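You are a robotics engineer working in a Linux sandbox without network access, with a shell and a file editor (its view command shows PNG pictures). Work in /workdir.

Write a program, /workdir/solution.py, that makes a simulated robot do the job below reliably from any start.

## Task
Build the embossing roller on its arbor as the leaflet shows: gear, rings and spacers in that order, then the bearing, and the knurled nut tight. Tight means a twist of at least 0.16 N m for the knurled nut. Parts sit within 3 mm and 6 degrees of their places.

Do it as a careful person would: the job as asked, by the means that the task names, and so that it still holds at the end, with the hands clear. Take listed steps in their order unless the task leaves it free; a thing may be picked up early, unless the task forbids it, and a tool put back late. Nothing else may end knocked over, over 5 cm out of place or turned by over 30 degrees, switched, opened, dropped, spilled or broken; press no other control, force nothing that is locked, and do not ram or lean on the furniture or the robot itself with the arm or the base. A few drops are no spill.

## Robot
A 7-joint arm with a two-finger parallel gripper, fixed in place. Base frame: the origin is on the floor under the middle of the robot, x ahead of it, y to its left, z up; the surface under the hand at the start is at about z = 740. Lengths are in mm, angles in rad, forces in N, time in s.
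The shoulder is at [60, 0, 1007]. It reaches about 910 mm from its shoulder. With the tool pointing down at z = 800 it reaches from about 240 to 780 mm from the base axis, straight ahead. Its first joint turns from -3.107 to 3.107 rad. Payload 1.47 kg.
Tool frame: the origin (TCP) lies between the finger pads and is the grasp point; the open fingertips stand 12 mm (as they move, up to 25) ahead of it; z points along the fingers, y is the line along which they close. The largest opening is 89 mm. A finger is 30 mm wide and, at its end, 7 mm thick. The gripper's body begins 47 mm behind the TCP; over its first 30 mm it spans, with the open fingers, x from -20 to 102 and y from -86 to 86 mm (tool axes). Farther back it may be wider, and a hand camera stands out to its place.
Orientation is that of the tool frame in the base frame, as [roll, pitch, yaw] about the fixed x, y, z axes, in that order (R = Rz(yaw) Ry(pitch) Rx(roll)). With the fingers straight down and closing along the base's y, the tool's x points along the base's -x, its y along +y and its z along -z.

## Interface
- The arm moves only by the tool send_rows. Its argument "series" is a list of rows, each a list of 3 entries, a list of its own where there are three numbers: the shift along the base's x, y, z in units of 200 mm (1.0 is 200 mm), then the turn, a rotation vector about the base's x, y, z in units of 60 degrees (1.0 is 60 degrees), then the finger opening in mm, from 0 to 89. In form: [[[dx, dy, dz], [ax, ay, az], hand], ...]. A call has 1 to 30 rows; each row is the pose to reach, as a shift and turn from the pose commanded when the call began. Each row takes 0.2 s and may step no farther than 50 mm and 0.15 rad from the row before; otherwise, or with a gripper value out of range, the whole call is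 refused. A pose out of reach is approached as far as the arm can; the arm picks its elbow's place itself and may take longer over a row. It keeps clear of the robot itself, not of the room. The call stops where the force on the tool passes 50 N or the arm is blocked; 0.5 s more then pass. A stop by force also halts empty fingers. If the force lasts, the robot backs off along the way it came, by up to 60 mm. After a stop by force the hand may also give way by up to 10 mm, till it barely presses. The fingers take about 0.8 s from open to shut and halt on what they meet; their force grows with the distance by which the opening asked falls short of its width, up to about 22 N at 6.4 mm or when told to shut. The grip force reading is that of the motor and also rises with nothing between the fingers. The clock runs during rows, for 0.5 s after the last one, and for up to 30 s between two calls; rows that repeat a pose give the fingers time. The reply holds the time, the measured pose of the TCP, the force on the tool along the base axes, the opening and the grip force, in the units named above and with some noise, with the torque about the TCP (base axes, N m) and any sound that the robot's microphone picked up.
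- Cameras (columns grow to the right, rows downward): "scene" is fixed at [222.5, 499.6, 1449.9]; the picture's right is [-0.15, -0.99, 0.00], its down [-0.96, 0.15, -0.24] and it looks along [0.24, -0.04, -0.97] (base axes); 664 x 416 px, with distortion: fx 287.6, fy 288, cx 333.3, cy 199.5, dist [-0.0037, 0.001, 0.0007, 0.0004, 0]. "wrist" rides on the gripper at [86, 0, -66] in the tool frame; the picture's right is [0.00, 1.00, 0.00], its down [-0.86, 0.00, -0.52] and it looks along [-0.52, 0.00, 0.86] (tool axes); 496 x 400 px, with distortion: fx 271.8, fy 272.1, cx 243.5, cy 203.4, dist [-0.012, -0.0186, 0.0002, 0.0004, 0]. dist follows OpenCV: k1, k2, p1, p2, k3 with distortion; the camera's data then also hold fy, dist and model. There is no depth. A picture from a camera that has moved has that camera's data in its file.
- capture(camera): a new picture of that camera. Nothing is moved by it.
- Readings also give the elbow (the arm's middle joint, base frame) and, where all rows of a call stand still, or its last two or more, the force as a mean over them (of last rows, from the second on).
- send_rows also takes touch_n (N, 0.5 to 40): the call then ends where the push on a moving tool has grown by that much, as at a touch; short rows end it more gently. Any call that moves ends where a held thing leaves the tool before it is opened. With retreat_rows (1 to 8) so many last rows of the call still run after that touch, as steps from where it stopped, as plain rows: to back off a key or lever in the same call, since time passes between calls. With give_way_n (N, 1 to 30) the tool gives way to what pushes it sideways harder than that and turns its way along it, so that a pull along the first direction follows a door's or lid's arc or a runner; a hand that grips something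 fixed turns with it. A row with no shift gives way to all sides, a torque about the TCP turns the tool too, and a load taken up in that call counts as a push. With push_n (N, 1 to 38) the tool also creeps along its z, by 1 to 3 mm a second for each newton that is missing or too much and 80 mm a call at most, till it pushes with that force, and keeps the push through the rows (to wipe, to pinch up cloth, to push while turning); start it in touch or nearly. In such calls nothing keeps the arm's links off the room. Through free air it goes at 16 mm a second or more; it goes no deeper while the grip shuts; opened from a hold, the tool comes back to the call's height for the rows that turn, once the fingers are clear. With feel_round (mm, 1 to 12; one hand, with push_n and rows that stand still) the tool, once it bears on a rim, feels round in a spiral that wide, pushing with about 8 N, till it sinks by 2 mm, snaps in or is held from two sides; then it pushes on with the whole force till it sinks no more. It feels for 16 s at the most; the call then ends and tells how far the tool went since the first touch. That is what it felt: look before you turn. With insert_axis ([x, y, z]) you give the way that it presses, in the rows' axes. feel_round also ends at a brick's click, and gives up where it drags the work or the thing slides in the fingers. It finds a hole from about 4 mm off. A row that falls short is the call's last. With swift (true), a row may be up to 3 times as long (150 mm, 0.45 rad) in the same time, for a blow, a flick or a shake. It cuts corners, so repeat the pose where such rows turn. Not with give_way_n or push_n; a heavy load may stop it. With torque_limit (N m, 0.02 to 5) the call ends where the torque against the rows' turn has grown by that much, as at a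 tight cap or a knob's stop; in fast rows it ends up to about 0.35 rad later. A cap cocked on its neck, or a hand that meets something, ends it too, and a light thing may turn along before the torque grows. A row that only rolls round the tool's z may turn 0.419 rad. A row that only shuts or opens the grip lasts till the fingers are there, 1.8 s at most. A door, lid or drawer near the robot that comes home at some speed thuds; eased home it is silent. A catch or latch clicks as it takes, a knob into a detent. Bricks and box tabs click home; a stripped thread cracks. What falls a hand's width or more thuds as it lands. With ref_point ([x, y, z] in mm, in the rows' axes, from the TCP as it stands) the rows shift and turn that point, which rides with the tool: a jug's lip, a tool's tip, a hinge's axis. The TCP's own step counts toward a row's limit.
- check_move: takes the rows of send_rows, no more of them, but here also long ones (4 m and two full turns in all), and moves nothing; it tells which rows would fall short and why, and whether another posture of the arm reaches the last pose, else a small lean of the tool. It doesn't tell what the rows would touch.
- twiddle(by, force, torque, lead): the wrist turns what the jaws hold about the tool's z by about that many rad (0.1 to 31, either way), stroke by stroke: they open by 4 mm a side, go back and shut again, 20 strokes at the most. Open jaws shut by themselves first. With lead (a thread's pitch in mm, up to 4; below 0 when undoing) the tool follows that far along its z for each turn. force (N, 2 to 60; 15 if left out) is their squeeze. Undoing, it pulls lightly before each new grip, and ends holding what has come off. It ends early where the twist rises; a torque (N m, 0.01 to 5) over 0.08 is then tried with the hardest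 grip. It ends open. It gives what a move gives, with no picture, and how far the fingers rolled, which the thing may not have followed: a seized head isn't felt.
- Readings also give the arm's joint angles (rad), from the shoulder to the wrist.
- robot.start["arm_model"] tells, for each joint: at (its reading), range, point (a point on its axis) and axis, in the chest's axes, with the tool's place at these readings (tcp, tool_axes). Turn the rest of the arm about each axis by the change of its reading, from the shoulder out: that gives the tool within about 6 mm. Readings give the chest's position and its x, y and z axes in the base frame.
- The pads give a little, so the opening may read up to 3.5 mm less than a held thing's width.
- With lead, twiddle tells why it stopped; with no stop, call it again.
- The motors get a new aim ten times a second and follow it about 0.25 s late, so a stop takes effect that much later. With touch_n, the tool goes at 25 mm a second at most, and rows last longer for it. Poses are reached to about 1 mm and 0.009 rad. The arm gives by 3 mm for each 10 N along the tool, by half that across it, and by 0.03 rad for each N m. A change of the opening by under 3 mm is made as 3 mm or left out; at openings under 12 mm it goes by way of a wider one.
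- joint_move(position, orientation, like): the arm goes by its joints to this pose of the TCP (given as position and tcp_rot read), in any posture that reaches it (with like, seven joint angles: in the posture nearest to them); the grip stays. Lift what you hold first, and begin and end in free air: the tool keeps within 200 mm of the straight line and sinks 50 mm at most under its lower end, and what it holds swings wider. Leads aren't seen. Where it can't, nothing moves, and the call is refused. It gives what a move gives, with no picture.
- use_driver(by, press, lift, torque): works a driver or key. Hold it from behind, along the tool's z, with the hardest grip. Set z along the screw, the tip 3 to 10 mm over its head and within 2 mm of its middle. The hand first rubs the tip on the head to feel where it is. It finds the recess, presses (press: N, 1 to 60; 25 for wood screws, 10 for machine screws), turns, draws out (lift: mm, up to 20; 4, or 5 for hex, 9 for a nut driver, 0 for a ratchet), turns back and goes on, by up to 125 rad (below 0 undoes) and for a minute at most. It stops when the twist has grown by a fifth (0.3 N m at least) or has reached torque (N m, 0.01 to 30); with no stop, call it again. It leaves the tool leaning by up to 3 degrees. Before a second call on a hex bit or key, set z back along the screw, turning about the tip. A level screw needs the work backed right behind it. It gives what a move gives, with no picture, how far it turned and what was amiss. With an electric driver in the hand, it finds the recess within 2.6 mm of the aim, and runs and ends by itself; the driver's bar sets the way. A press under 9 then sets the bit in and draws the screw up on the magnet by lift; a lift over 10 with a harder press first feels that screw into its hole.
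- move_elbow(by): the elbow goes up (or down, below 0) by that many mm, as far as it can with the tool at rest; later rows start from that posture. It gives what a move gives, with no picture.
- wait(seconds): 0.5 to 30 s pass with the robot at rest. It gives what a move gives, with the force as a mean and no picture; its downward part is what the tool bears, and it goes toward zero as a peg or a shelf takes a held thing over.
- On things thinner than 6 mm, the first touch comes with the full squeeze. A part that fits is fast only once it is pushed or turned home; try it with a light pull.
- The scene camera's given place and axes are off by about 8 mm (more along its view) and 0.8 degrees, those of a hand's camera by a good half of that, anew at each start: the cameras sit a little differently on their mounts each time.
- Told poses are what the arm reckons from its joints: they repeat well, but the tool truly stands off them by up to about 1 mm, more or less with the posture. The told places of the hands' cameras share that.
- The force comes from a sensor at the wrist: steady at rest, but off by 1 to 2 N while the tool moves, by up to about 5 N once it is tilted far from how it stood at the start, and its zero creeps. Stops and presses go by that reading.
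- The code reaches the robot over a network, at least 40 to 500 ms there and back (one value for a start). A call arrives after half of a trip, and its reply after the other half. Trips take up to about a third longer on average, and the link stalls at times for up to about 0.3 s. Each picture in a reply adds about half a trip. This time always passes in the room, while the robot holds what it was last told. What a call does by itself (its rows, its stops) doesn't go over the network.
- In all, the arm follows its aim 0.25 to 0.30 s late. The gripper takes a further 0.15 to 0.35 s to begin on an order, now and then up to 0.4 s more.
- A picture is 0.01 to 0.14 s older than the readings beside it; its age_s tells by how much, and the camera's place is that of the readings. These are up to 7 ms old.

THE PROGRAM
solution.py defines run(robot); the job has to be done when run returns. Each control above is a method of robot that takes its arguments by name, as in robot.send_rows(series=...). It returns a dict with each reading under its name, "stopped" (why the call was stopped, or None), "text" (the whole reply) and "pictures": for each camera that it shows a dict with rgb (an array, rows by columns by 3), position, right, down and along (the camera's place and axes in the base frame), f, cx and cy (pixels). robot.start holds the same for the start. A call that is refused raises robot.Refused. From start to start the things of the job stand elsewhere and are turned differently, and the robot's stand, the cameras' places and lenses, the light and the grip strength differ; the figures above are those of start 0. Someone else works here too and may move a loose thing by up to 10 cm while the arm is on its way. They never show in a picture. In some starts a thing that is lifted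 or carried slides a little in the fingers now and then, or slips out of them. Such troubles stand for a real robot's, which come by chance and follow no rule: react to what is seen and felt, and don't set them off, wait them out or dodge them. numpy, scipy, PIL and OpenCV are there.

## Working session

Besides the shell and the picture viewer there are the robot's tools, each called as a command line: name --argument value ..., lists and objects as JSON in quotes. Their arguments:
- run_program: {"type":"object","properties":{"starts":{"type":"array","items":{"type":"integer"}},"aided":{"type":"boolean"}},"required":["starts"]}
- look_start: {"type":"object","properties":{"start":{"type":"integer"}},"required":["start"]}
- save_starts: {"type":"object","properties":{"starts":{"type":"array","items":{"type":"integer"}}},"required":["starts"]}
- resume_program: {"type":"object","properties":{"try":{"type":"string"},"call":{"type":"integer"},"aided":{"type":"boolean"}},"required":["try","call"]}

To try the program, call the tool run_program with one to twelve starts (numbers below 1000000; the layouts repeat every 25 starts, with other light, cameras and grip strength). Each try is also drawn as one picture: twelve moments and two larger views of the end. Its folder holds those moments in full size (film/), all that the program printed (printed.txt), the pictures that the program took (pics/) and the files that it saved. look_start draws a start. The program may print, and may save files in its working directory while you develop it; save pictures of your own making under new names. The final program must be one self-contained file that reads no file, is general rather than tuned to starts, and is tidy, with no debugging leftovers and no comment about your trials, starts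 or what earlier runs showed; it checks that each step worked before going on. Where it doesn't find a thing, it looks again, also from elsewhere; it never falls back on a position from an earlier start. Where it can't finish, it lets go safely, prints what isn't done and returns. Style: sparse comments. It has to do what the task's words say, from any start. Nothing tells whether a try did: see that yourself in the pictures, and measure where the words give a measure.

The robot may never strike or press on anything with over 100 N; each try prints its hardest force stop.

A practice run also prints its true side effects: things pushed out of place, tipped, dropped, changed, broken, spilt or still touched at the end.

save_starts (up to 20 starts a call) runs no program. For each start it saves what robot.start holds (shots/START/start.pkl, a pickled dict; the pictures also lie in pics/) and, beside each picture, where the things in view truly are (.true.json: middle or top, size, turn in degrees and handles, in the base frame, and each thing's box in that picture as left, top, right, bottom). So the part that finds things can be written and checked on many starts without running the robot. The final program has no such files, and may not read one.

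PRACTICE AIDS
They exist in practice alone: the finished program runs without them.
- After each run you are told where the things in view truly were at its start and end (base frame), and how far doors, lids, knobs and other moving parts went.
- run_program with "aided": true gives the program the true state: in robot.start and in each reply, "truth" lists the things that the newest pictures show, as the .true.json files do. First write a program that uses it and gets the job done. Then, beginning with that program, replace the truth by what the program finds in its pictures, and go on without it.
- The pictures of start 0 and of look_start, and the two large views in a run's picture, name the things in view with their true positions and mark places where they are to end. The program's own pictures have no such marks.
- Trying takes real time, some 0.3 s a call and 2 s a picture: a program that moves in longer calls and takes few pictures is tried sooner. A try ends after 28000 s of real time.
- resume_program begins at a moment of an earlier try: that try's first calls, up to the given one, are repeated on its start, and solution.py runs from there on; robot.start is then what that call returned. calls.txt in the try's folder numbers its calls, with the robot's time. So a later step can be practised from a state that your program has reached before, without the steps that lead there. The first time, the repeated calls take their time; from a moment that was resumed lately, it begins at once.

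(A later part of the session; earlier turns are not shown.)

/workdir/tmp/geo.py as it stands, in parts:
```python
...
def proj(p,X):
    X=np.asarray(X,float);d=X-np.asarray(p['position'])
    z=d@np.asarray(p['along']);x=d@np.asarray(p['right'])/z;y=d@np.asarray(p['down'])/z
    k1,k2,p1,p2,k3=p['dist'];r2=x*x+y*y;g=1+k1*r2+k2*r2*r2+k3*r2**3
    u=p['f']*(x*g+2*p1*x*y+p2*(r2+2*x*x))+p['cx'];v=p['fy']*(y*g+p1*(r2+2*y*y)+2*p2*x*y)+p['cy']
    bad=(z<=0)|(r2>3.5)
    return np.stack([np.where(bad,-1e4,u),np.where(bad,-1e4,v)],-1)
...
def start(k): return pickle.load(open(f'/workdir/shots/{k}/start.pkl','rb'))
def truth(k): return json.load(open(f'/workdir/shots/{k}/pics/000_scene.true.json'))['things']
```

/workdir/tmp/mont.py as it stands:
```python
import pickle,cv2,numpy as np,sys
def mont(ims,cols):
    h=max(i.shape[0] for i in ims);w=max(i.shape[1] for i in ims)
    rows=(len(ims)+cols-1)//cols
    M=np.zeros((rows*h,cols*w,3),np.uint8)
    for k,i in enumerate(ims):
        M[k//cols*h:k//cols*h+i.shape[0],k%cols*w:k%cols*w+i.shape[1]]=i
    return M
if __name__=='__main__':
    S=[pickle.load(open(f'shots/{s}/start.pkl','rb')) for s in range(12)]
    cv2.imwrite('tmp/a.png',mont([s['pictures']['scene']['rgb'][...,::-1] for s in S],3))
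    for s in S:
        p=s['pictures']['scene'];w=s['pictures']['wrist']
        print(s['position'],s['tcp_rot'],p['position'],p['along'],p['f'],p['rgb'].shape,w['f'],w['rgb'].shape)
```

run_program --starts '[2]' --aided true

```text
start 2: the program ran to its end; ended at 475 s after 231 calls; force stops 0; side effects: none; picture: runs/006_start2/film.png
truly, at the start (base frame, mm): drive gear middle [571.0, 240.0, 746.0], turned 83.0 degrees; brass dot ring middle [378.0, 480.0, 747.0], turned -95.0 degrees; black spacer middle [425.0, 171.0, 744.0], turned -165.0 degrees; steel quilting ring middle [325.0, 214.0, 747.0], turned -131.0 degrees; red spacer middle [582.0, 452.0, 744.0], turned -7.0 degrees; blued wave ring middle [563.0, 629.0, 747.0], turned 42.0 degrees; red spacer middle [582.0, 137.0, 744.0], turned 12.0 degrees; steel quilting ring middle [463.0, 484.0, 747.0], turned 85.0 degrees; black spacer middle [355.0, 310.0, 744.0], turned -64.0 degrees; brass dot ring middle [483.0, -37.0, 747.0], turned -170.0 degrees; ball bearing middle [291.0, 395.0, 745.0], turned 179.0 degrees; knurled nut middle [673.0, 230.0, 747.0], turned -69.0 degrees
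truly, at the end (base frame, mm): drive gear middle [460.0, 350.0, 786.0], turned 150.0 degrees; brass dot ring middle [460.0, 350.0, 799.0], turned -150.0 degrees; steel quilting ring middle [460.0, 350.0, 822.0], turned 30.0 degrees; blued wave ring middle [460.0, 350.0, 845.0], turned -29.0 degrees; red spacer middle [460.0, 350.0, 856.0], turned 90.0 degrees; steel quilting ring middle [460.0, 350.0, 868.0], turned 29.0 degrees; black spacer middle [460.0, 350.0, 879.0], turned 150.0 degrees; brass dot ring middle [460.0, 350.0, 891.0], turned -30.0 degrees; ball bearing middle [460.0, 350.0, 903.0], turned 30.0 degrees; knurled nut middle [460.0, 350.0, 916.0], turned 30.0 degrees; leaflet middle [771.0, 533.0, 873.0], turned -81.0 degrees
8] F [0.2, 0.2, -0.5] [-0.03, 0.04, 0.02] 36.0 27.9 
fly 313.4 [459.2 349.5 961.3] e [-1.  -0.6 -0.7] [-0.21 -0.55 -8.06] F [0.2, 0.2, -1.3] [-0.02, 0.03, 0.02] 36.0 28.3 
nut 316.4 [459.8 349.  944.6] e [-0.4 -1.1 19.6] [-0.56 -1.49 -6.06] F [0.4, 0.0, -0.1] [-0.06, 0.08, 0.0] 36.0 28.0 ["stopped in row 11: the force on the tool changed by as much as was asked; the commanded pose now lies on the row's line, as far along as the tool got"]
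tw 382.4 [460.5 350.2 940.1] e [0. 0. 0.] [0. 0. 0.] F [-0.4, 0.3, -0.3] [-0.06, -0.04, 0.02] 54.1 0.1 ['fingers rolled: 18.85', 'strokes: 7']
time: 382.4
position: [460.5, 350.2, 940.1]
tcp_rot: [3.133, -0.005, -1.943]
force: [-0.4, 0.3, -0.3]
mean force: [-0.15, 0.26, -0.35]
moment: [-0.06, -0.04, 0.02]
width: 54.1
grip_force: 0.1
joint angles: [0.642, 0.236, 0.08, 1.824, -0.014, 1.091, 2.67]
elbow: [153.1, 74.9, 1280.0]
chest position: [-0.0, -0.2, 1006.8]
chest axes: [[1.0, 0.0, 0.0], [0.0, 1.0, 0.0], [0.0, 0.0, 1.0]]
fingers rolled: 18.85
strokes: 7
tw 446.2 [460.6 350.6 937. ] e [0. 0. 0.] [0. 0. 0.] F [0.1, 0.4, -0.4] [-0.06, 0.01, 0.01] 54.1 0.0 ['fingers rolled: 15.708', 'strokes: 6']
time: 446.2
position: [460.6, 350.6, 937.0]
tcp_rot: [3.141, 0.01, -1.953]
force: [0.1, 0.4, -0.4]
mean force: [-0.09, 0.44, -0.37]
moment: [-0.06, 0.01, 0.01]
width: 54.1
grip_force: 0.0
joint angles: [0.648, 0.225, 0.075, 1.85, -0.014, 1.056, 2.681]
elbow: [151.0, 72.9, 1281.0]
chest position: [-0.0, -0.2, 1006.8]
chest axes: [[1.0, 0.0, 0.0], [0.0, 1.0, 0.0], [0.0, 0.0, 1.0]]
fingers rolled: 15.708
strokes: 6
tw 472.3 [459.6 350.6 937. ] e [0. 0. 0.] [0. 0. 0.] F [0.0, 0.9, -0.3] [-0.14, -0.01, 0.01] 54.1 0.0 ['fingers rolled: 2.304', 'strokes: 3', 'stopped: the twist at the wrist rose to the torque asked for']
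time: 472.3
position: [459.6, 350.6, 937.0]
tcp_rot: [-3.133, 0.012, -0.869]
force: [0.0, 0.9, -0.3]
mean force: [0.25, 0.59, -0.32]
moment: [-0.14, -0.01, 0.01]
width: 54.1
grip_force: 0.0
joint angles: [0.55, 0.227, 0.18, 1.852, -0.031, 1.058, 1.609]
elbow: [153.9, 69.1, 1281.1]
chest position: [-0.0, -0.2, 1006.8]
chest axes: [[1.0, 0.0, 0.0], [0.0, 1.0, 0.0], [0.0, 0.0, 1.0]]
fingers rolled: 2.304
strokes: 3
stopped: the twist at the wrist rose to the torque asked for
open 473.6 [459.6 350.6 937. ] e [0. 0. 0.] [0. 0. 0.] F [0.0, 0.6, -0.2] [-0.09, 0.0, 0.01] 50.8 0.1 
 474.4 [458.8 349.9 961.1] e [-0.8 -0.7 -0.9] [0. 0. 0.] F [0.2, 0.5, -0.6] [-0.1, 0.04, 0.02] 50.8 0.3 
[('leaflet', [771.0, 533.0, 873.0], -81.0, 0)]
```

```bash
cd /workdir; sed -e 's/..stopped in row.*/STOP/' runs/006_start2/printed.txt | cut -c1-165 | grep -E '^(=====|tip|hex|push|turn|grip|open|\[)' | head -80
```

```text
===== drive gear (0, 0, 0)
grip 11.7 [571.  239.7 763.3] e [ 0.   -0.3   0.08] [ 0.28  2.54 -3.77] F [-0.1, 0.3, 0.0] [-0.05, 0.0, 0.0] 57.6 27.4 
tip 19.1 [460.3 350.2 930.3] e [0.1 0.1 0.3] [-0.72 -2.45 -1.14] F [-0.2, 0.1, -0.3] [-0.02, -0.02, 0.01] 57.6 27.6 
hex 21.0 [460.1 350.1 918.9] e [-0.1  0.  35.9] [-1.48 -0.6  -1.14] F [0.1, -0.1, -0.5] [0.01, 0.02, 0.01] 57.6 27.5 STOP
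push 23.7 [459.5 349.3 913.6] e [-0.6 -0.8 -5.3] [ 2.61 -1.1   0.  ] F [-0.1, 0.7, -0.6] [0.01, 0.02, 0.01] 57.6 27.9 
turn 25.3 [459.6 349.4 897.1] e [  0.1   0.1 -16.5] [-0.72 -2.45 -1.14] F [-0.2, 0.4, -0.3] [-0.04, 0.0, 0.0] 57.6 27.3 
open 27.0 [459.7 349.4 897. ] e [ 0.1  0.  -0.1] [-1.54  9.09 -0.01] F [0.0, 0.3, -0.3] [-0.05, 0.0, 0.02] 73.6 0.0 
[('leaflet', [771.0, 533.0, 873.0], -81.0, 0)]
===== brass dot ring (1, 0, 0)
grip 36.7 [378.2 479.3 763.8] e [ 0.2 -0.7  0.2] [-4.   -3.02  3.02] F [0.1, 0.3, -0.1] [0.05, -0.01, 0.0] 55.6 27.8 
tip 43.7 [461.6 350.1 929.1] e [ 0.4  0.  -0.9] [-4.77  1.55  0.95] F [0.1, 0.2, -2.5] [-0.02, 0.02, 0.01] 55.6 27.9 
hex 45.6 [461.3 350.3 920.5] e [ 0.1  0.2 37.5] [-3.85  1.16  0.95] F [-0.2, 0.2, -2.2] [-0.03, -0.02, 0.02] 55.6 28.0 STOP
push 48.3 [459.9 349.3 914.4] e [-1.4 -1.  -6.1] [ 0. -0.  2.] F [0.4, 1.3, -3.2] [0.03, 0.02, 0.02] 55.6 27.1 
turn 49.9 [460.2 349.5 897.9] e [  0.3   0.2 -16.5] [-3.85  1.16  0.95] F [-0.2, 0.0, -2.5] [0.02, 0.03, 0.02] 55.6 27.7 
open 51.5 [460.2 349.4 897.8] e [ 0.  -0.1 -0.1] [0. 0. 0.] F [0.4, -0.2, -0.3] [0.03, 0.05, 0.01] 72.1 0.0 
[('leaflet', [771.0, 533.0, 873.0], -81.0, 0)]
===== black spacer (0, 0, 3)
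grip 63.3 [424.8 170.3 765.9] e [-0.2 -0.7  0.4] [ 1.27 -3.91 -1.14] F [0.3, 0.2, 0.1] [-0.01, 0.03, 0.01] 44.0 27.6 
tip 72.3 [460.9 350.4 930.1] e [0.7 0.3 0.1] [ 1.28  0.95 -6.69] F [0.0, 0.3, -0.3] [-0.05, 0.01, 0.03] 44.0 28.0 
hex 76.2 [460.7 350.4 883. ] e [0.5 0.3 0. ] [ 1.28  0.95 -6.69] F [0.2, 0.5, -0.2] [-0.07, 0.04, 0.02] 44.0 27.9 
open 79.1 [460.7 350.4 883.2] e [0.5 0.3 0.2] [ 1.28  0.95 -2.69] F [0.3, 0.3, -0.1] [-0.05, 0.05, 0.02] 60.0 0.1 
[('leaflet', [771.0, 533.0, 873.0], -81.0, 0)]
===== steel quilting ring (0, 0, 6)
grip 89.6 [324.9 213.3 764.1] e [-0.1 -0.7  0.5] [ 1.04 -3.98 -3.33] F [-0.2, 0.3, 0.0] [-0.03, 0.02, 0.02] 55.9 27.6 
tip 99.2 [460.9 350.1 930. ] e [0.7 0.  0. ] [-0.11  4.11 -7.03] F [0.1, 0.1, -2.5] [-0.02, 0.02, 0.02] 55.9 27.8 
hex 101.2 [460.5 350.5 920. ] e [ 0.3  0.4 37. ] [-0.11  4.11 -7.03] F [0.2, 0.3, -1.9] [-0.05, 0.0, 0.01] 55.9 27.6 STOP
push 103.9 [460.5 350.5 919.9] e [ 0.   0.  -0.1] [ 3.5 -4.1 -0. ] F [-0.8, -0.3, 6.2] [-0.04, 0.09, -0.02] 55.9 27.5 
turn 105.5 [460.5 350.1 904.8] e [  0.   -0.4 -15.1] [-3.6   5.46  3.69] F [0.4, 0.3, -2.1] [0.03, 0.05, 0.01] 55.9 27.8 
open 107.3 [459.9 350.  905.3] e [-0.6 -0.1  0.5] [0. 0. 0.] F [0.3, 0.0, -0.1] [0.0, 0.04, 0.02] 72.4 0.1 
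[('leaflet', [771.0, 533.0, 873.0], -81.0, 0)]
===== red spacer (1.5, 0, 0)
grip 115.4 [581.5 451.6 765.5] e [-0.5 -0.4  0. ] [ 1.73 -7.67 -0.69] F [0.2, 0.0, -0.4] [0.0, 0.02, 0.02] 44.0 27.8 
tip 122.0 [460.8 349.9 930.2] e [-0.9 -0.2  0.2] [ 2.06 -8.78  1.75] F [0.4, 0.1, -0.3] [0.0, 0.06, 0.03] 44.0 27.7 
hex 123.8 [460.6 350.  920.7] e [-1.1 -0.1 37.7] [ 2.06 -8.78  1.75] F [0.2, 0.3, -0.1] [-0.03, 0.02, 0.01] 44.0 28.1 STOP
push 126.6 [461.  350.3 920.3] e [ 0.4  0.3 -0.4] [1.5  2.55 0.02] F [-1.0, -0.5, 8.4] [0.01, 0.16, 0.02] 44.0 28.0 
turn 128.2 [459.9 349.9 914.4] e [-1.1 -0.4 -5.9] [ 1.86 -4.66  4.75] F [-2.7, -0.9, 6.5] [-0.02, 0.08, 0.06] 44.0 28.4 
open 130.2 [459.8 349.9 914.2] e [-0.1  0.  -0.2] [-0.19 -2.15 -0.  ] F [0.2, 0.2, 0.0] [-0.02, 0.03, 0.02] 59.7 0.0 
[('leaflet', [771.0, 533.0, 873.0], -81.0, 0)]
===== blued wave ring (0, 0, 0)
grip 157.9 [451.1 551.4 762.2] e [ 0.55  0.5  -1.4 ] [-6.83 -3.9  -7.83] F [-0.3, 1.2, 2.2] [0.05, 0.11, 0.03] 55.6 27.4 
tip 167.0 [460.7 349.7 925.8] e [ 0.5 -0.4 -4.2] [-5.73  5.39 -4.74] F [0.5, 0.2, -2.6] [-0.03, 0.08, 0.02] 55.6 27.9 
hex 171.6 [460.5 350.1 879.6] e [ 0.3  0.  -3.4] [-6.68  5.05 -4.73] F [0.0, 1.7, -0.6] [-0.09, 0.01, 0.02] 55.6 27.8 
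open 174.5 [460.6 349.8 879.6] e [ 0.4 -0.3 -3.4] [-4.73  2.56 -4.74] F [-0.3, 0.4, 2.4] [-0.03, 0.02, 0.02] 72.4 0.0 
[('leaflet', [771.0, 533.0, 873.0], -81.0, 0)]
===== red spacer (0, 0, 12)
grip 184.3 [583.1 136.9 764.1] e [ 1.1 -0.1 -1.4] [ 5.89  3.81 -7.45] F [-0.6, -0.1, 3.3] [-0.03, -0.03, 0.02] 44.0 28.0 
tip 193.8 [460.4 349.6 926.5] e [ 0.2 -0.5 -3.5] [-8.31  3.34 -9.23] F [0.4, 0.3, -0.5] [-0.04, 0.07, 0.01] 44.0 27.4 
hex 195.5 [460.9 350.5 919.9] e [ 0.7  0.4 36.9] [-8.31  3.34 -9.23] F [0.0, 0.2, 0.2] [-0.03, 0.02, 0.02] 44.0 27.8 STOP
push 198.2 [461.1 350.3 919.8] e [ 0.2 -0.2 -0.1] [ 4.19 -3.39 -0.01] F [-1.6, 0.8, 8.6] [-0.05, 0.13, -0.01] 44.0 28.7 
turn 200.1 [460.2 349.6 908.8] e [ -0.9  -0.7 -11. ] [ 2.24 11.24  7.16] F [-2.8, -0.3, 2.2] [0.0, 0.13, 0.04] 44.0 28.1 
open 202.1 [460.2 349.5 908.7] e [ 0.  -0.1 -0.1] [ 0.62 -1.9  -1.  ] F [0.6, -0.1, -0.3] [0.01, 0.09, 0.01] 59.7 0.1 
[('leaflet', [771.0, 533.0, 873.0], -81.0, 0)]
===== steel quilting ring (2.5, 0, 0)
grip 211.9 [463.5 481.7 762.2] e [ 0.5 -0.3 -1.4] [ 3.88 -5.67  0.1 ] F [0.5, 0.2, -0.3] [-0.05, 0.07, 0.02] 55.6 27.7 
tip 220.3 [463.1 350.2 928.6] e [ 0.4  0.1 -1.4] [-1.4  -5.93 -4.87] F [0.3, 0.3, -2.5] [-0.05, 0.05, 0.02] 55.6 27.8 
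hex 222.2 [463.3 350.6 919.7] e [ 0.6  0.5 36.7] [-1.4  -5.93 -4.87] F [-0.4, 0.4, -1.6] [0.01, 0.1, 0.01] 55.6 27.6 STOP
open 225.1 [463.3 350.  919. ] e [ 0.  -0.6 -0.7] [ 0.58 -0.81 -0.  ] F [0.3, 0.4, -0.3] [-0.06, 0.05, 0.01] 72.4 0.1 
[('leaflet', [771.0, 533.0, 873.0], -81.0, 0)]
===== black spacer (0, 0, 0)
grip 236.0 [355.1 309.2 765.4] e [ 0.1 -0.8 -0.1] [ 1.9  -1.71 -1.  ] F [0.2, 0.3, -0.1] [-0.03, 0.03, 0.0] 44.0 27.1 
tip 245.4 [460.1 349.6 929.5] e [-0.1 -0.5 -0.5] [-2.53  0.34  2.  ] F [0.3, 0.3, -0.2] [-0.05, 0.04, 0.02] 44.0 27.8 
hex 248.7 [460.3 350.6 900.3] e [ 0.1  0.5 17.3] [-1.15 -1.1   1.99] F [0.1, -0.1, 0.9] [0.0, 0.04, 0.02] 44.0 27.5 STOP
open 251.6 [460.2 349.8 900.1] e [-0.1 -0.8 -0.2] [ 1.39 -1.44  2.  ] F [0.4, 0.3, -0.3] [-0.04, 0.06, 0.01] 59.7 0.1 
[('leaflet', [771.0, 533.0, 873.0], -81.0, 0)]
===== brass dot ring (0, 0, 0)
grip 261.8 [482.8 -37.9 763.2] e [-0.2 -0.9 -0.4] [ 3.21 -3.41 -0.04] F [0.3, 0.3, 0.0] [-0.01, 0.02, 0.02] 55.6 27.3 
tip 271.0 [460.3 349.  929.5] e [ 0.1 -1.1 -0.5] [ 0.35  0.48 -1.5 ] F [0.5, 0.1, -3.0] [-0.03, 0.09, 0.01] 55.6 27.8 
hex 273.8 [460.4 349.8 907.2] e [ 0.2 -0.3 24.2] [ 1.96 -0.72 -1.5 ] F [0.3, 0.0, -2.0] [-0.01, 0.08, 0.02] 55.6 27.8 STOP
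open 276.8 [459.9 349.5 907.2] e [-0.5 -0.3  0. ] [0.6 0.8 0. ] F [0.6, 0.2, -0.4] [-0.02, 0.1, 0.02] 72.1 0.2 
[('leaflet', [771.0, 533.0, 873.0], -81.0, 0)]
===== ball bearing (0, 0, 0)
grip 286.5 [290.8 394.5 766.6] e [-0.2 -0.5  0. ] [ 0.39 -0.1   0.8 ] F [0.4, 0.1, -0.2] [-0.07, 0.07, 0.02] 31.6 28.1 
tip 295.9 [460.3 349.9 930.8] e [ 0.1 -0.2  0.8] [1.53 0.44 2.34] F [2.2, 1.2, 0.3] [0.0, -0.02, 0.01] 31.6 27.8 
hex 297.5 [460.6 350.  924.5] e [ 0.4 -0.1 41.5] [-0.45  2.99  3.34] F [0.8, 0.8, 0.1] [-0.06, 0.03, 0.02] 31.6 28.0 STOP
open 300.4 [459.7 349.7 924.7] e [-0.9 -0.3  0.2] [ 1.98 -2.55 -1.  ] F [0.2, -0.1, -0.4] [-0.01, 0.02, 0.02] 47.9 0.0 
[('leaflet', [771.0, 533.0, 873.0], -81.0, 0)]
===== knurled nut (0, 0, 0)
grip 308.1 [672.1 229.5 766.3] e [-0.9  -0.5   0.07] [ 2.14 -3.51 -1.18] F [-0.3, -0.2, -0.2] [-0.01, -0.01, 0.01] 36.0 27.9 
grip_force: 0.1
grip_force: 0.0
```

View /workdir/runs/006_start2/film.png

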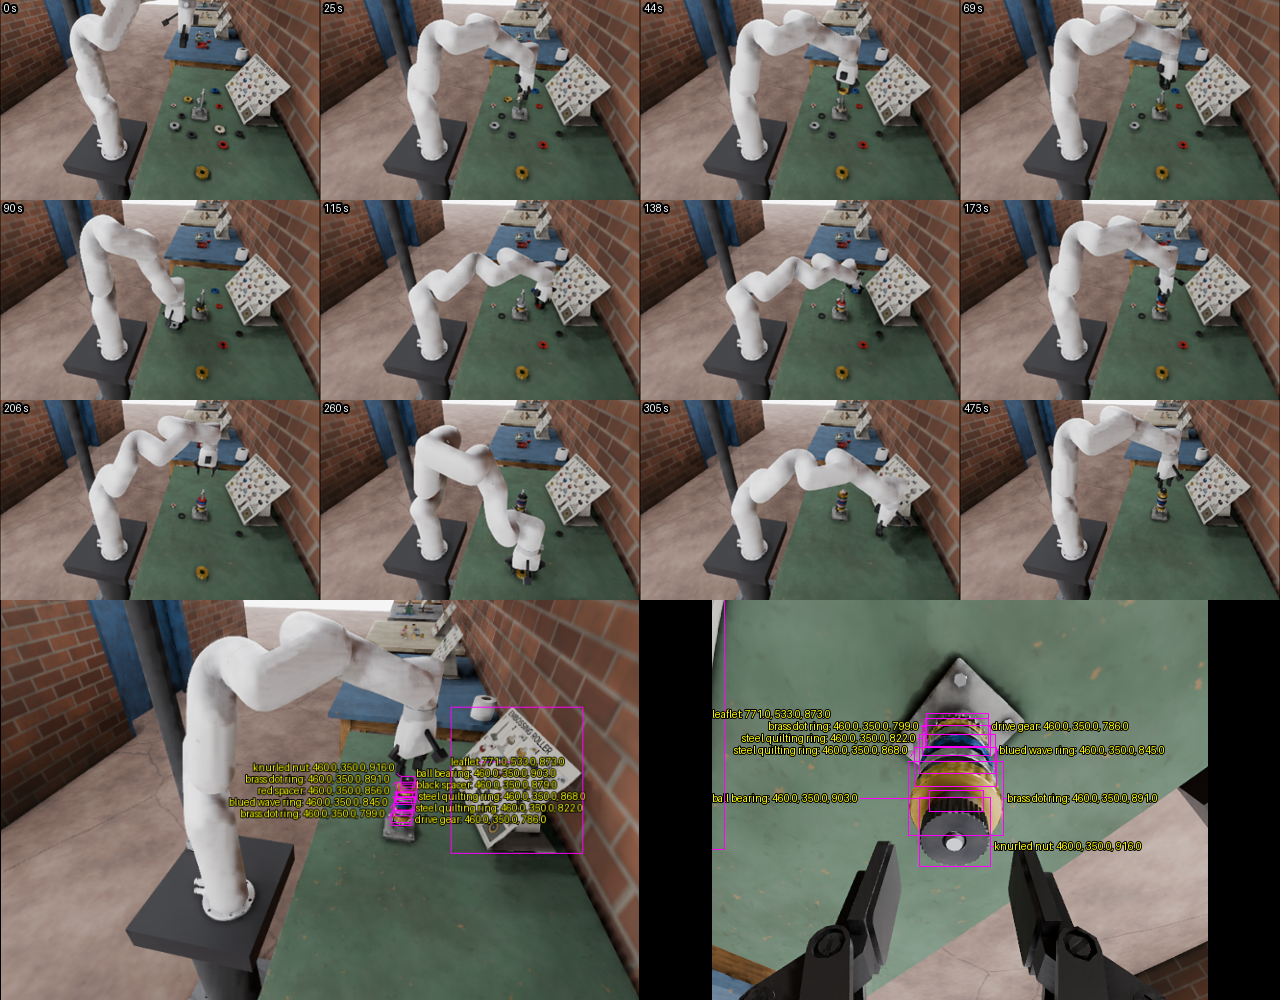

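```bash
cd /workdir; cat > tmp/c.py <<'E'
import sys; sys.path.insert(0,'tmp')
from geo import *
np.set_printoptions(precision=2,suppress=True,linewidth=200)
L=pickle.load(open('runs/006_start2/log.pkl','rb'))
print([t for t in L[-1][1]['truth'] if t['name']=='leaflet'])
def lin(rgb): return np.log(rgb.astype(np.float32)+8)
import collections
C=collections.defaultdict(list)
for k in range(25):
    p=start(k)['pictures']['wrist'];l=lin(cv2.GaussianBlur(p['rgb'],(0,0),0.8))
    a=l[...,1]-l[...,0];b=l[...,1]-l[...,2]
    m=(a>0.12)&(a+b>0.25)
    t=np.array([np.median(a[m]),np.median(b[m]),np.median(l[...,1][m])])
    C['table'].append(t)
    C['tlo'].append(np.array([np.percentile(a[m],3),np.percentile(b[m],3),np.percentile(l[...,1][m],3)])-t)
    C['thi'].append(np.array([np.percentile(a[m],97),np.percentile(b[m],97),np.percentile(l[...,1][m],97)])-t)
    for th in truth(k):
        c=np.array(th['centre']);c[2]=th['foot_top_z'][1];r=th['size'][0]*.34
        an=np.linspace(0,6.28,24);uv=proj(p,c+r*np.stack([np.cos(an),np.sin(an),0*an],-1))
        if uv.min()<3 or uv[:,0].max()>490 or uv[:,1].max()>255: continue
        u=np.round(uv).astype(int)
        C[th['name']].append(np.median(np.stack([a,b,l[...,1]],-1)[u[:,1],u[:,0]],0)-t)
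for n,v in C.items(): print(n.ljust(20),len(v),np.min(v,0),np.percentile(v,10,0),np.median(v,0),np.percentile(v,90,0),np.max(v,0))
ims=[r['pictures']['wrist']['rgb'][60:360,100:400,::-1] for n,r in L if n in('held',)]+[r['pictures']['wrist']['rgb'][60:360,100:400,::-1] for n,r in L if n in('after',)]
cv2.imwrite('tmp/a.png',mont(ims,6))
E
python3 tmp/c.py
```

```text
[{'name': 'leaflet', 'centre': [771.0, 533.0, 873.0], 'size': [420.0, 193.0, 265.0], 'yaw': -81.0, 'tilt': 0, 'foot_top_z': [740.0, 1005.0]}]
table                25 [0.15 0.07 4.6 ] [0.18 0.09 4.65] [0.21 0.14 4.75] [0.24 0.2  4.99] [0.26 0.24 5.02]
tlo                  25 [-0.06 -0.04 -0.62] [-0.05 -0.03 -0.55] [-0.04 -0.02 -0.41] [-0.03 -0.02 -0.34] [-0.02 -0.01 -0.3 ]
thi                  25 [0.04 0.02 0.09] [0.04 0.02 0.11] [0.04 0.03 0.13] [0.05 0.04 0.18] [0.05 0.06 0.21]
black spacer         36 [-0.22 -0.21 -0.93] [-0.21 -0.2  -0.86] [-0.17 -0.17 -0.68] [-0.1  -0.09 -0.54] [ 0.03 -0.03 -0.44]
red spacer           38 [-1.46 -0.12 -0.97] [-1.32 -0.04 -0.77] [-1.09 -0.01 -0.6 ] [-0.7   0.03 -0.42] [-0.5   0.17 -0.32]
steel quilting ring  39 [-0.33 -0.21 -0.39] [-0.32 -0.18 -0.25] [-0.24 -0.14 -0.03] [-0.13 -0.08  0.13] [-0.05 -0.01  0.4 ]
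brass dot ring       33 [-0.62  0.21 -0.49] [-0.53  0.44 -0.36] [-0.45  0.61 -0.11] [-0.37  0.85  0.18] [-0.34  1.26  0.29]
ball bearing         16 [-0.53 -0.15 -0.34] [-0.51 -0.09 -0.25] [-0.31 -0.04 -0.07] [-0.14  0.03  0.16] [-0.04  0.06  0.21]
knurled nut          20 [-0.23 -0.21 -1.28] [-0.23 -0.2  -1.15] [-0.18 -0.14 -0.91] [-0.12 -0.04 -0.43] [ 0.02  0.01 -0.01]
drive gear           18 [-0.27 -0.14 -0.02] [-0.25 -0.13  0.2 ] [-0.23 -0.09  0.42] [-0.19 -0.05  0.53] [-0.16 -0.02  0.58]
blued wave ring      10 [ 0.51 -0.74 -0.62] [ 0.64 -0.71 -0.55] [ 0.75 -0.69 -0.44] [ 0.96 -0.64 -0.35] [ 1.07 -0.59 -0.31]
```

View /workdir/tmp/a.png

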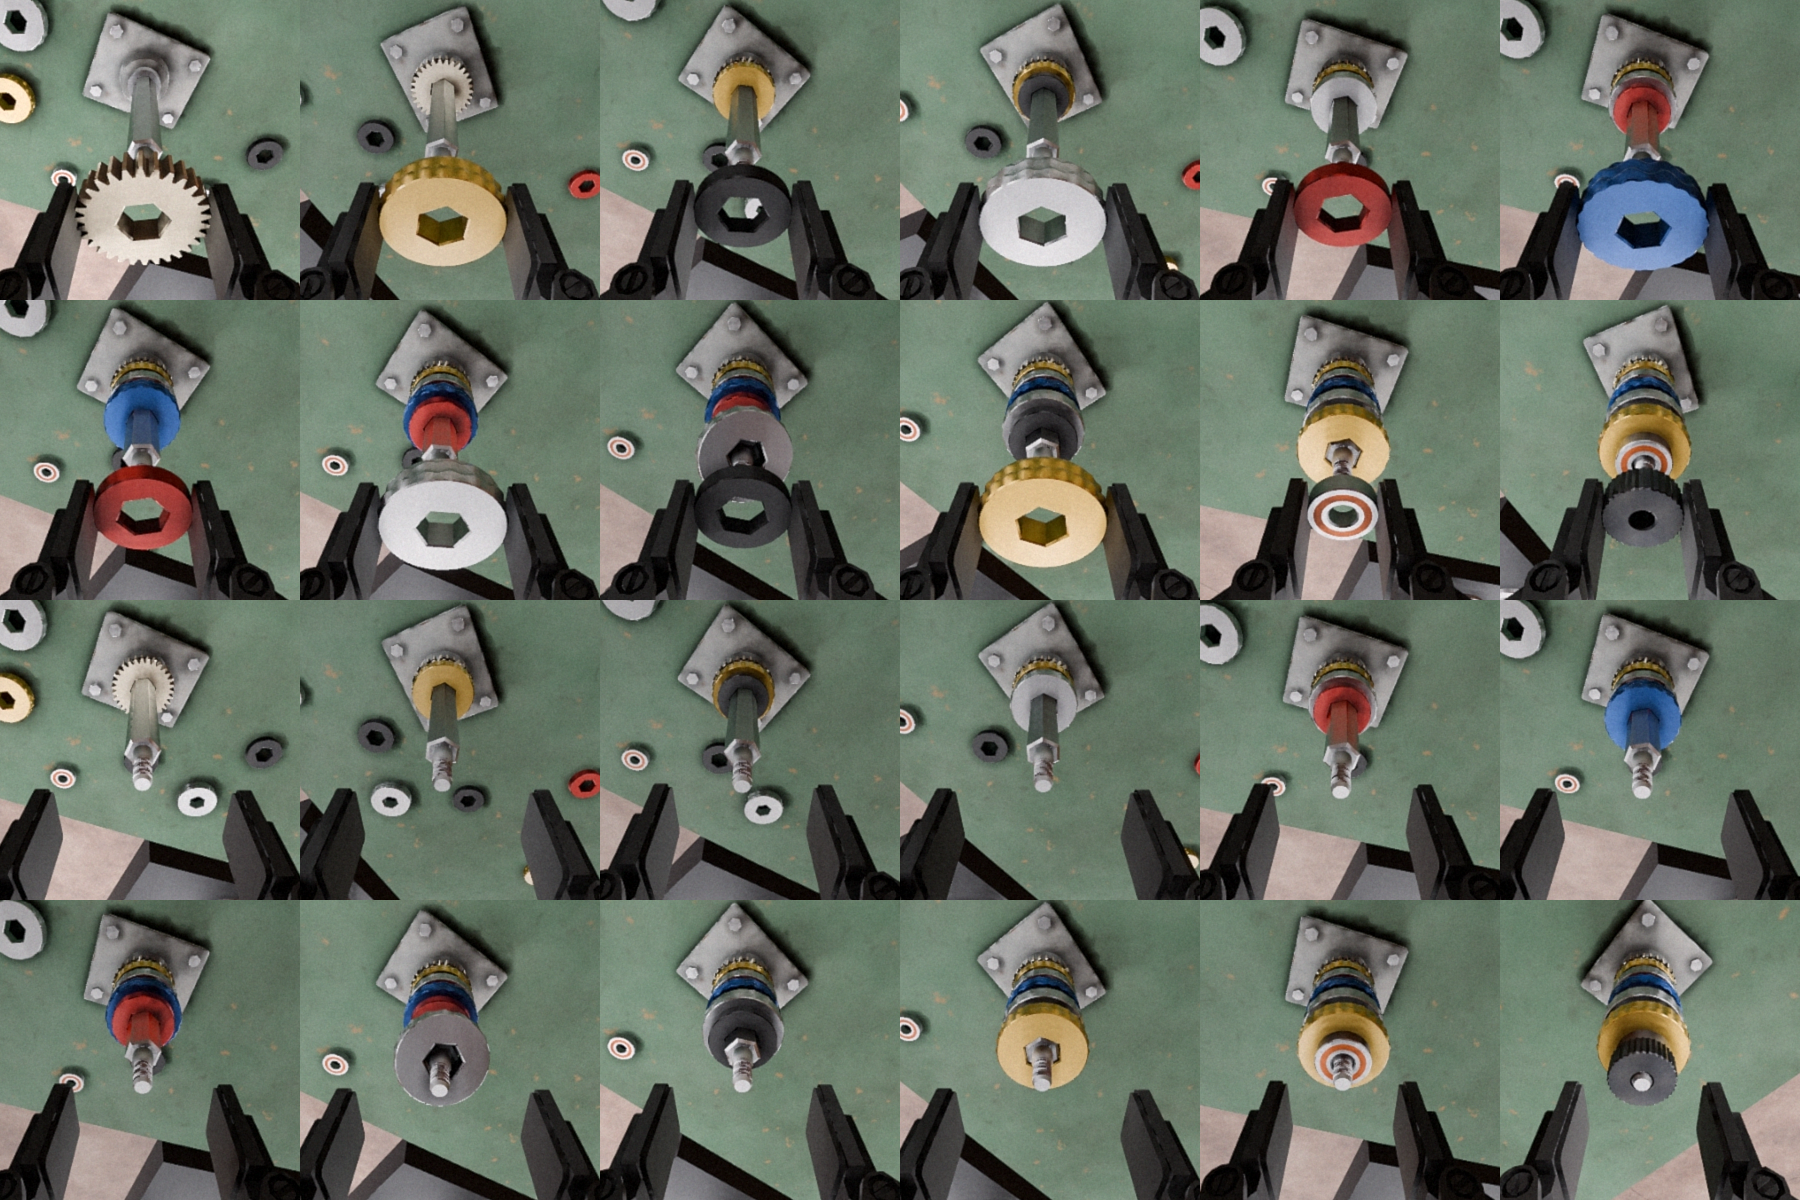

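```bash
cd /workdir; mkdir -p src; cat > src/p1_head.py <<'E'
"""Builds the embossing roller: finds the parts, threads them on the arbor and tightens the nut."""
from collections import namedtuple

import cv2
import numpy as np
from scipy import ndimage
from scipy.optimize import least_squares
from scipy.spatial.transform import Rotation

# Lengths in mm, angles in rad. "face" is the radius of the flat top, "bore" the half width of its hole.
Kind = namedtuple("Kind", "name radius height face bore hexagonal")
GEAR = Kind("drive gear", 29.0, 12.0, 24.5, 10.2, True)
BRASS = Kind("brass dot ring", 28.0, 14.0, 25.4, 10.2, True)
STEEL = Kind("steel quilting ring", 28.0, 14.0, 25.4, 10.2, True)
BLUE = Kind("blued wave ring", 28.0, 14.0, 25.4, 10.2, True)
BLACK = Kind("black spacer", 22.0, 9.0, 21.4, 10.2, True)
RED = Kind("red spacer", 22.0, 9.0, 21.4, 10.2, True)
BEARING = Kind("ball bearing", 16.0, 10.0, 12.8, 9.2, False)
NUT = Kind("knurled nut", 18.0, 14.0, 16.5, 5.0, False)
LEAFLET_ORDER = (GEAR, BRASS, BLACK, STEEL, RED, BLUE, RED, STEEL, BLACK, BRASS, BEARING, NUT)

# The arbor, in heights over the bench. Its plate's long side is parallel to no flat of the hexagon.
BENCH = 740.0
PLATE = np.array([55.0, 45.0])
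PLATE_TOP, SEAT, HEX_TOP, TIP = BENCH + 10, BENCH + 40, BENCH + 157, BENCH + 186
UP = np.array([0.0, 0.0, 1.0])


def wrap(angle, period=2 * np.pi):
    return (angle + period / 2) % period - period / 2


def heading(angle):
    return np.stack([np.cos(angle), np.sin(angle), np.zeros_like(angle, float)], -1)


def at(xy, z):
    return np.array([xy[0], xy[1], z], float)


def apart(a, b):
    return float(np.hypot(a[0] - b[0], a[1] - b[1]))


def turn(vector):
    return Rotation.from_rotvec(vector).as_matrix()


E
cat > src/p2_view.py <<'E'
class View:
    """A picture with its camera. Colours are (log G/R, log G/B, log G), counted from the bench's green."""

    def __init__(self, picture, mount=None):
        self.lens = [picture[key] for key in ("f", "fy", "cx", "cy", "dist")]
        self.told = (np.array(picture["position"], float),
                     np.array([picture[key] for key in ("right", "down", "along")], float).T)
        self.remount(np.zeros(6) if mount is None else mount)
        self.rgb = picture["rgb"].astype(np.float32)
        log = np.log(cv2.GaussianBlur(self.rgb, (0, 0), 0.8) + 8)
        colour = np.dstack([log[..., 1] - log[..., 0], log[..., 1] - log[..., 2], log[..., 1]])
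        green = (colour[..., 0] > 0.1) & (colour[..., 1] > 0.03) & (colour[..., 0] + colour[..., 1] > 0.22)
        self.colour = colour - (np.median(colour[green], 0) if green.sum() > 500 else np.float32([0.2, 0.14, 4.7]))

    def remount(self, mount):
        """Corrects the camera's told place by a shift and a turn in its own axes."""
        place, axes = self.told
        self.place, self.axes = place + axes @ mount[:3], axes @ turn(mount[3:])

    def project(self, points):
        fx, fy, cx, cy, (k1, k2, p1, p2, k3) = self.lens
        q = (points - self.place) @ self.axes
        depth = np.maximum(q[..., 2], 1e-3)
        x, y = q[..., 0] / depth, q[..., 1] / depth
        r2 = x * x + y * y
        gain = 1 + r2 * (k1 + r2 * (k2 + r2 * k3))
        u = fx * (x * gain + 2 * p1 * x * y + p2 * (r2 + 2 * x * x)) + cx
        v = fy * (y * gain + p1 * (r2 + 2 * y * y) + 2 * p2 * x * y) + cy
        return np.where((r2 < 2.6)[..., None], np.stack([u, v], -1), -1e3)

    def shows(self, pixels):
        height, width = self.rgb.shape[:2]
        return (pixels >= 1).all(-1) & (pixels[..., 0] < width - 2) & (pixels[..., 1] < height - 2)

    def colours(self, points):
        """The colours at points of the room, and whether the picture covers them."""
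        pixels = self.project(points)
        return sample(self.colour, pixels), self.shows(pixels)


def sample(image, pixels):
    grid = pixels.reshape(-1, pixels.shape[-2], 2).astype(np.float32)
    values = cv2.remap(image, grid, None, cv2.INTER_LINEAR, borderMode=cv2.BORDER_REPLICATE)
    return values.reshape(pixels.shape[:-1] + image.shape[2:])


def unlike_bench(colour):
    """0 on the green bench, 1 on anything else."""
    return np.clip((np.hypot(colour[..., 0], colour[..., 1] * 1.2) - 0.08) / 0.08, 0, 1)


def level_grid(centre, reach, step, z):
    x, y = np.meshgrid(np.arange(-reach, reach + step / 2, step), np.arange(-reach, reach + step / 2, step))
    return np.dstack([x + centre[0], y + centre[1], np.full(x.shape, z, float)])


def box_mean(image, size):
    return cv2.blur(image.astype(np.float32), (size, size), borderType=cv2.BORDER_CONSTANT)


def spot_plate(view):
    """The likeliest place of the arbor's plate, a grey patch amid green, and its score."""
    grid = level_grid((200, 0), 900, 4.0, PLATE_TOP - 3)
    colour, seen = view.colours(grid)
    grey = seen & (np.abs(colour[..., 0] + 0.22) < 0.13) & (np.abs(colour[..., 1] + 0.15) < 0.13)
    grey &= np.abs(colour[..., 2]) < 0.65
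    green = seen & (unlike_bench(colour) < 0.5)
    around = (box_mean(green, 61) * 61 ** 2 - box_mean(green, 27) * 27 ** 2) / (61 ** 2 - 27 ** 2)
    score = box_mean(grey, 19) ** 2 * around
    best = np.unravel_index(score.argmax(), score.shape)
    return grid[best][:2], float(score[best])


def match_plate(views, near, reach=40):
    """The plate's place and turn by the best match of its rectangle, and the match's score."""
    step = 2.0
    grid = level_grid(near, reach + 90, step, PLATE_TOP - 2)
    looks = [view.colours(grid) for view in views]
    solid = sum(unlike_bench(colour) * seen for colour, seen in looks)
    solid = (solid / np.maximum(sum(seen for _, seen in looks), 1)).astype(np.float32)
    patch = level_grid((0, 0), 90, step, 0)
    best = (-1.0, None)
    for angle in np.radians(np.arange(0, 180, 2)):
        out = (np.abs(patch @ np.stack([heading(angle), heading(angle + np.pi / 2)], -1)) - PLATE).max(-1)
        inside, outside = (out < 0) & (out > -12), (out > 0) & (out < 12)
        kernel = (inside / inside.sum() - outside / outside.sum()).astype(np.float32)
        _, score, _, (column, row) = cv2.minMaxLoc(cv2.matchTemplate(solid, kernel, cv2.TM_CCORR))
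        if score > best[0]:
            best = (score, np.array([*grid[row + len(patch) // 2, column + len(patch) // 2, :2], angle]))
    return best[1], best[0]


E
cat > tmp/lib.py <<'E'
import glob,sys
sys.path.insert(0,'/workdir/tmp')
from geo import start,truth,mont,pickle,json
exec(''.join(open(f).read() for f in sorted(glob.glob('/workdir/src/p*.py'))))
np.set_printoptions(precision=2,suppress=True,linewidth=200)
E
cat > tmp/c.py <<'E'
exec(open('tmp/lib.py').read())
AR={};ims=[]
for k in range(25):
    s=start(k);V=[View(s['pictures'][c]) for c in('scene','wrist')]
    R=[spot_plate(v) for v in V]
    c=max(R,key=lambda r:r[1])[0]
    ar,sc=match_plate(V,c)
    if np.cos(ar[2]-np.arctan2(ar[1],ar[0])-np.pi/2)<0: ar[2]-=np.pi
    AR[k]=ar
    T=truth(k);P=np.array([t['centre'][:2] for t in T])-ar[:2]
    Q=np.stack([P@heading(ar[2])[:2],P@heading(ar[2]-np.pi/2)[:2]],-1)
    print(k,R[0][0],round(R[0][1],2),R[1][0],round(R[1][1],2),ar[:2],round(np.degrees(ar[2])),round(sc,2),'r',round(apart(ar,(60,0))),'range',Q.min(0).round(),Q.max(0).round(),'near',np.hypot(*P.T).min().round())
    g=level_grid((0,0),500,2.5,750)[60:330]
    G=at(ar,0)+g[...,:1]*-heading(ar[2])+g[...,1:2]*-heading(ar[2]-np.pi/2)+750*UP
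    im=sample(V[0].rgb,V[0].project(G)).astype(np.uint8)[...,::-1].copy();cv2.putText(im,str(k),(5,20),0,.7,(0,255,255),2)
    ims.append(im)
pickle.dump(AR,open('tmp/arb.pkl','wb'))
cv2.imwrite('tmp/a.png',mont(ims,5))
E
python3 tmp/c.py
```

```text
0 [336. 456.] 0.75 [336. 460.] 0.77 [328. 462.] 134 0.77 r 534 range [-332. -219.] [304. 142.] near 105.0
1 [456. 324.] 0.84 [452. 344.] 0.86 [454. 348.] 98 0.5 r 526 range [-270. -170.] [281. 189.] near 120.0
2 [464. 344.] 0.82 [452. 348.] 0.83 [468. 348.] 88 0.54 r 536 range [-384. -179.] [284. 209.] near 119.0
3 [468. 172.] 0.91 [464. 200.] 0.9 [460. 202.] 90 0.59 r 448 range [-289. -181.] [439. 197.] near 127.0
4 [448. 252.] 0.81 [452. 244.] 0.82 [458. 248.] 94 0.56 r 469 range [-364. -196.] [432. 103.] near 100.0
5 [460. 320.] 0.75 [472. 284.] 0.81 [462. 294.] 92 0.5 r 498 range [-326. -234.] [324. 160.] near 103.0
6 [504. 240.] 0.76 [516. 248.] 0.82 [504. 252.] 90 0.55 r 511 range [-386. -185.] [274. 233.] near 103.0
7 [ 396. -448.] 0.79 [ 392. -456.] 0.78 [ 396. -462.] 0 0.68 r 571 range [-222. -192.] [172. 143.] near 82.0
8 [544. 356.] 0.82 [552. 352.] 0.86 [550. 352.] 90 0.74 r 603 range [-419. -165.] [356. 124.] near 122.0
9 [496. 228.] 0.77 [772.  52.] 0.4 [502. 238.] 86 0.63 r 502 range [-387. -193.] [338. 125.] near 113.0
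10 [476. 288.] 0.86 [504. 300.] 0.9 [484. 300.] 90 0.43 r 519 range [-304. -143.] [333. 192.] near 132.0
11 [520. 248.] 0.79 [524. 232.] 0.64 [516. 252.] 90 0.67 r 521 range [-444. -153.] [269. 157.] near 113.0
12 [468. 412.] 0.8 [464. 396.] 0.79 [458. 398.] 90 0.62 r 563 range [-306. -183.] [324. 233.] near 108.0
13 [ 332. -400.] 0.73 [ 340. -416.] 0.82 [ 338. -408.] 0 0.55 r 494 range [-274. -190.] [419. 218.] near 105.0
14 [472. 332.] 0.7 [464. 332.] 0.69 [464. 332.] 134 0.55 r 523 range [-265. -157.] [418.  99.] near 91.0
15 [508. 368.] 0.83 [504. 352.] 0.86 [502. 358.] 90 0.56 r 569 range [-369. -139.] [208. 167.] near 118.0
16 [512. 228.] 0.8 [500. 252.] 0.86 [510. 250.] 90 0.64 r 515 range [-314. -207.] [440.  53.] near 115.0
17 [476. 484.] 0.77 [456. 428.] 0.49 [476. 494.] -180 0.36 r 646 range [ -99. -444.] [180. 276.] near 86.0
18 [512. 248.] 0.73 [496. 240.] 0.73 [504. 240.] 90 0.56 r 505 range [-322. -186.] [307. 138.] near 82.0
19 [500. 356.] 0.79 [504. 352.] 0.85 [508. 350.] 90 0.64 r 569 range [-382. -165.] [386. 193.] near 116.0
20 [328. 532.] 0.71 [804. 372.] 0.53 [330. 532.] 134 0.77 r 597 range [-352. -149.] [329. 100.] near 95.0
21 [468. 308.] 0.86 [468. 288.] 0.79 [460. 302.] 90 0.64 r 501 range [-402. -175.] [374. 159.] near 109.0
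22 [436. 336.] 0.88 [472. 352.] 0.91 [442. 354.] 90 0.42 r 521 range [-316. -163.] [309. 263.] near 106.0
23 [556. 296.] 0.76 [544. 296.] 0.79 [552. 298.] 90 0.54 r 575 range [-237. -129.] [383. 138.] near 89.0
24 [ 396. -420.] 0.67 [ 384. -408.] 0.83 [ 416. -416.] -2 0.56 r 548 range [-306. -195.] [381. 180.] near 119.0
```

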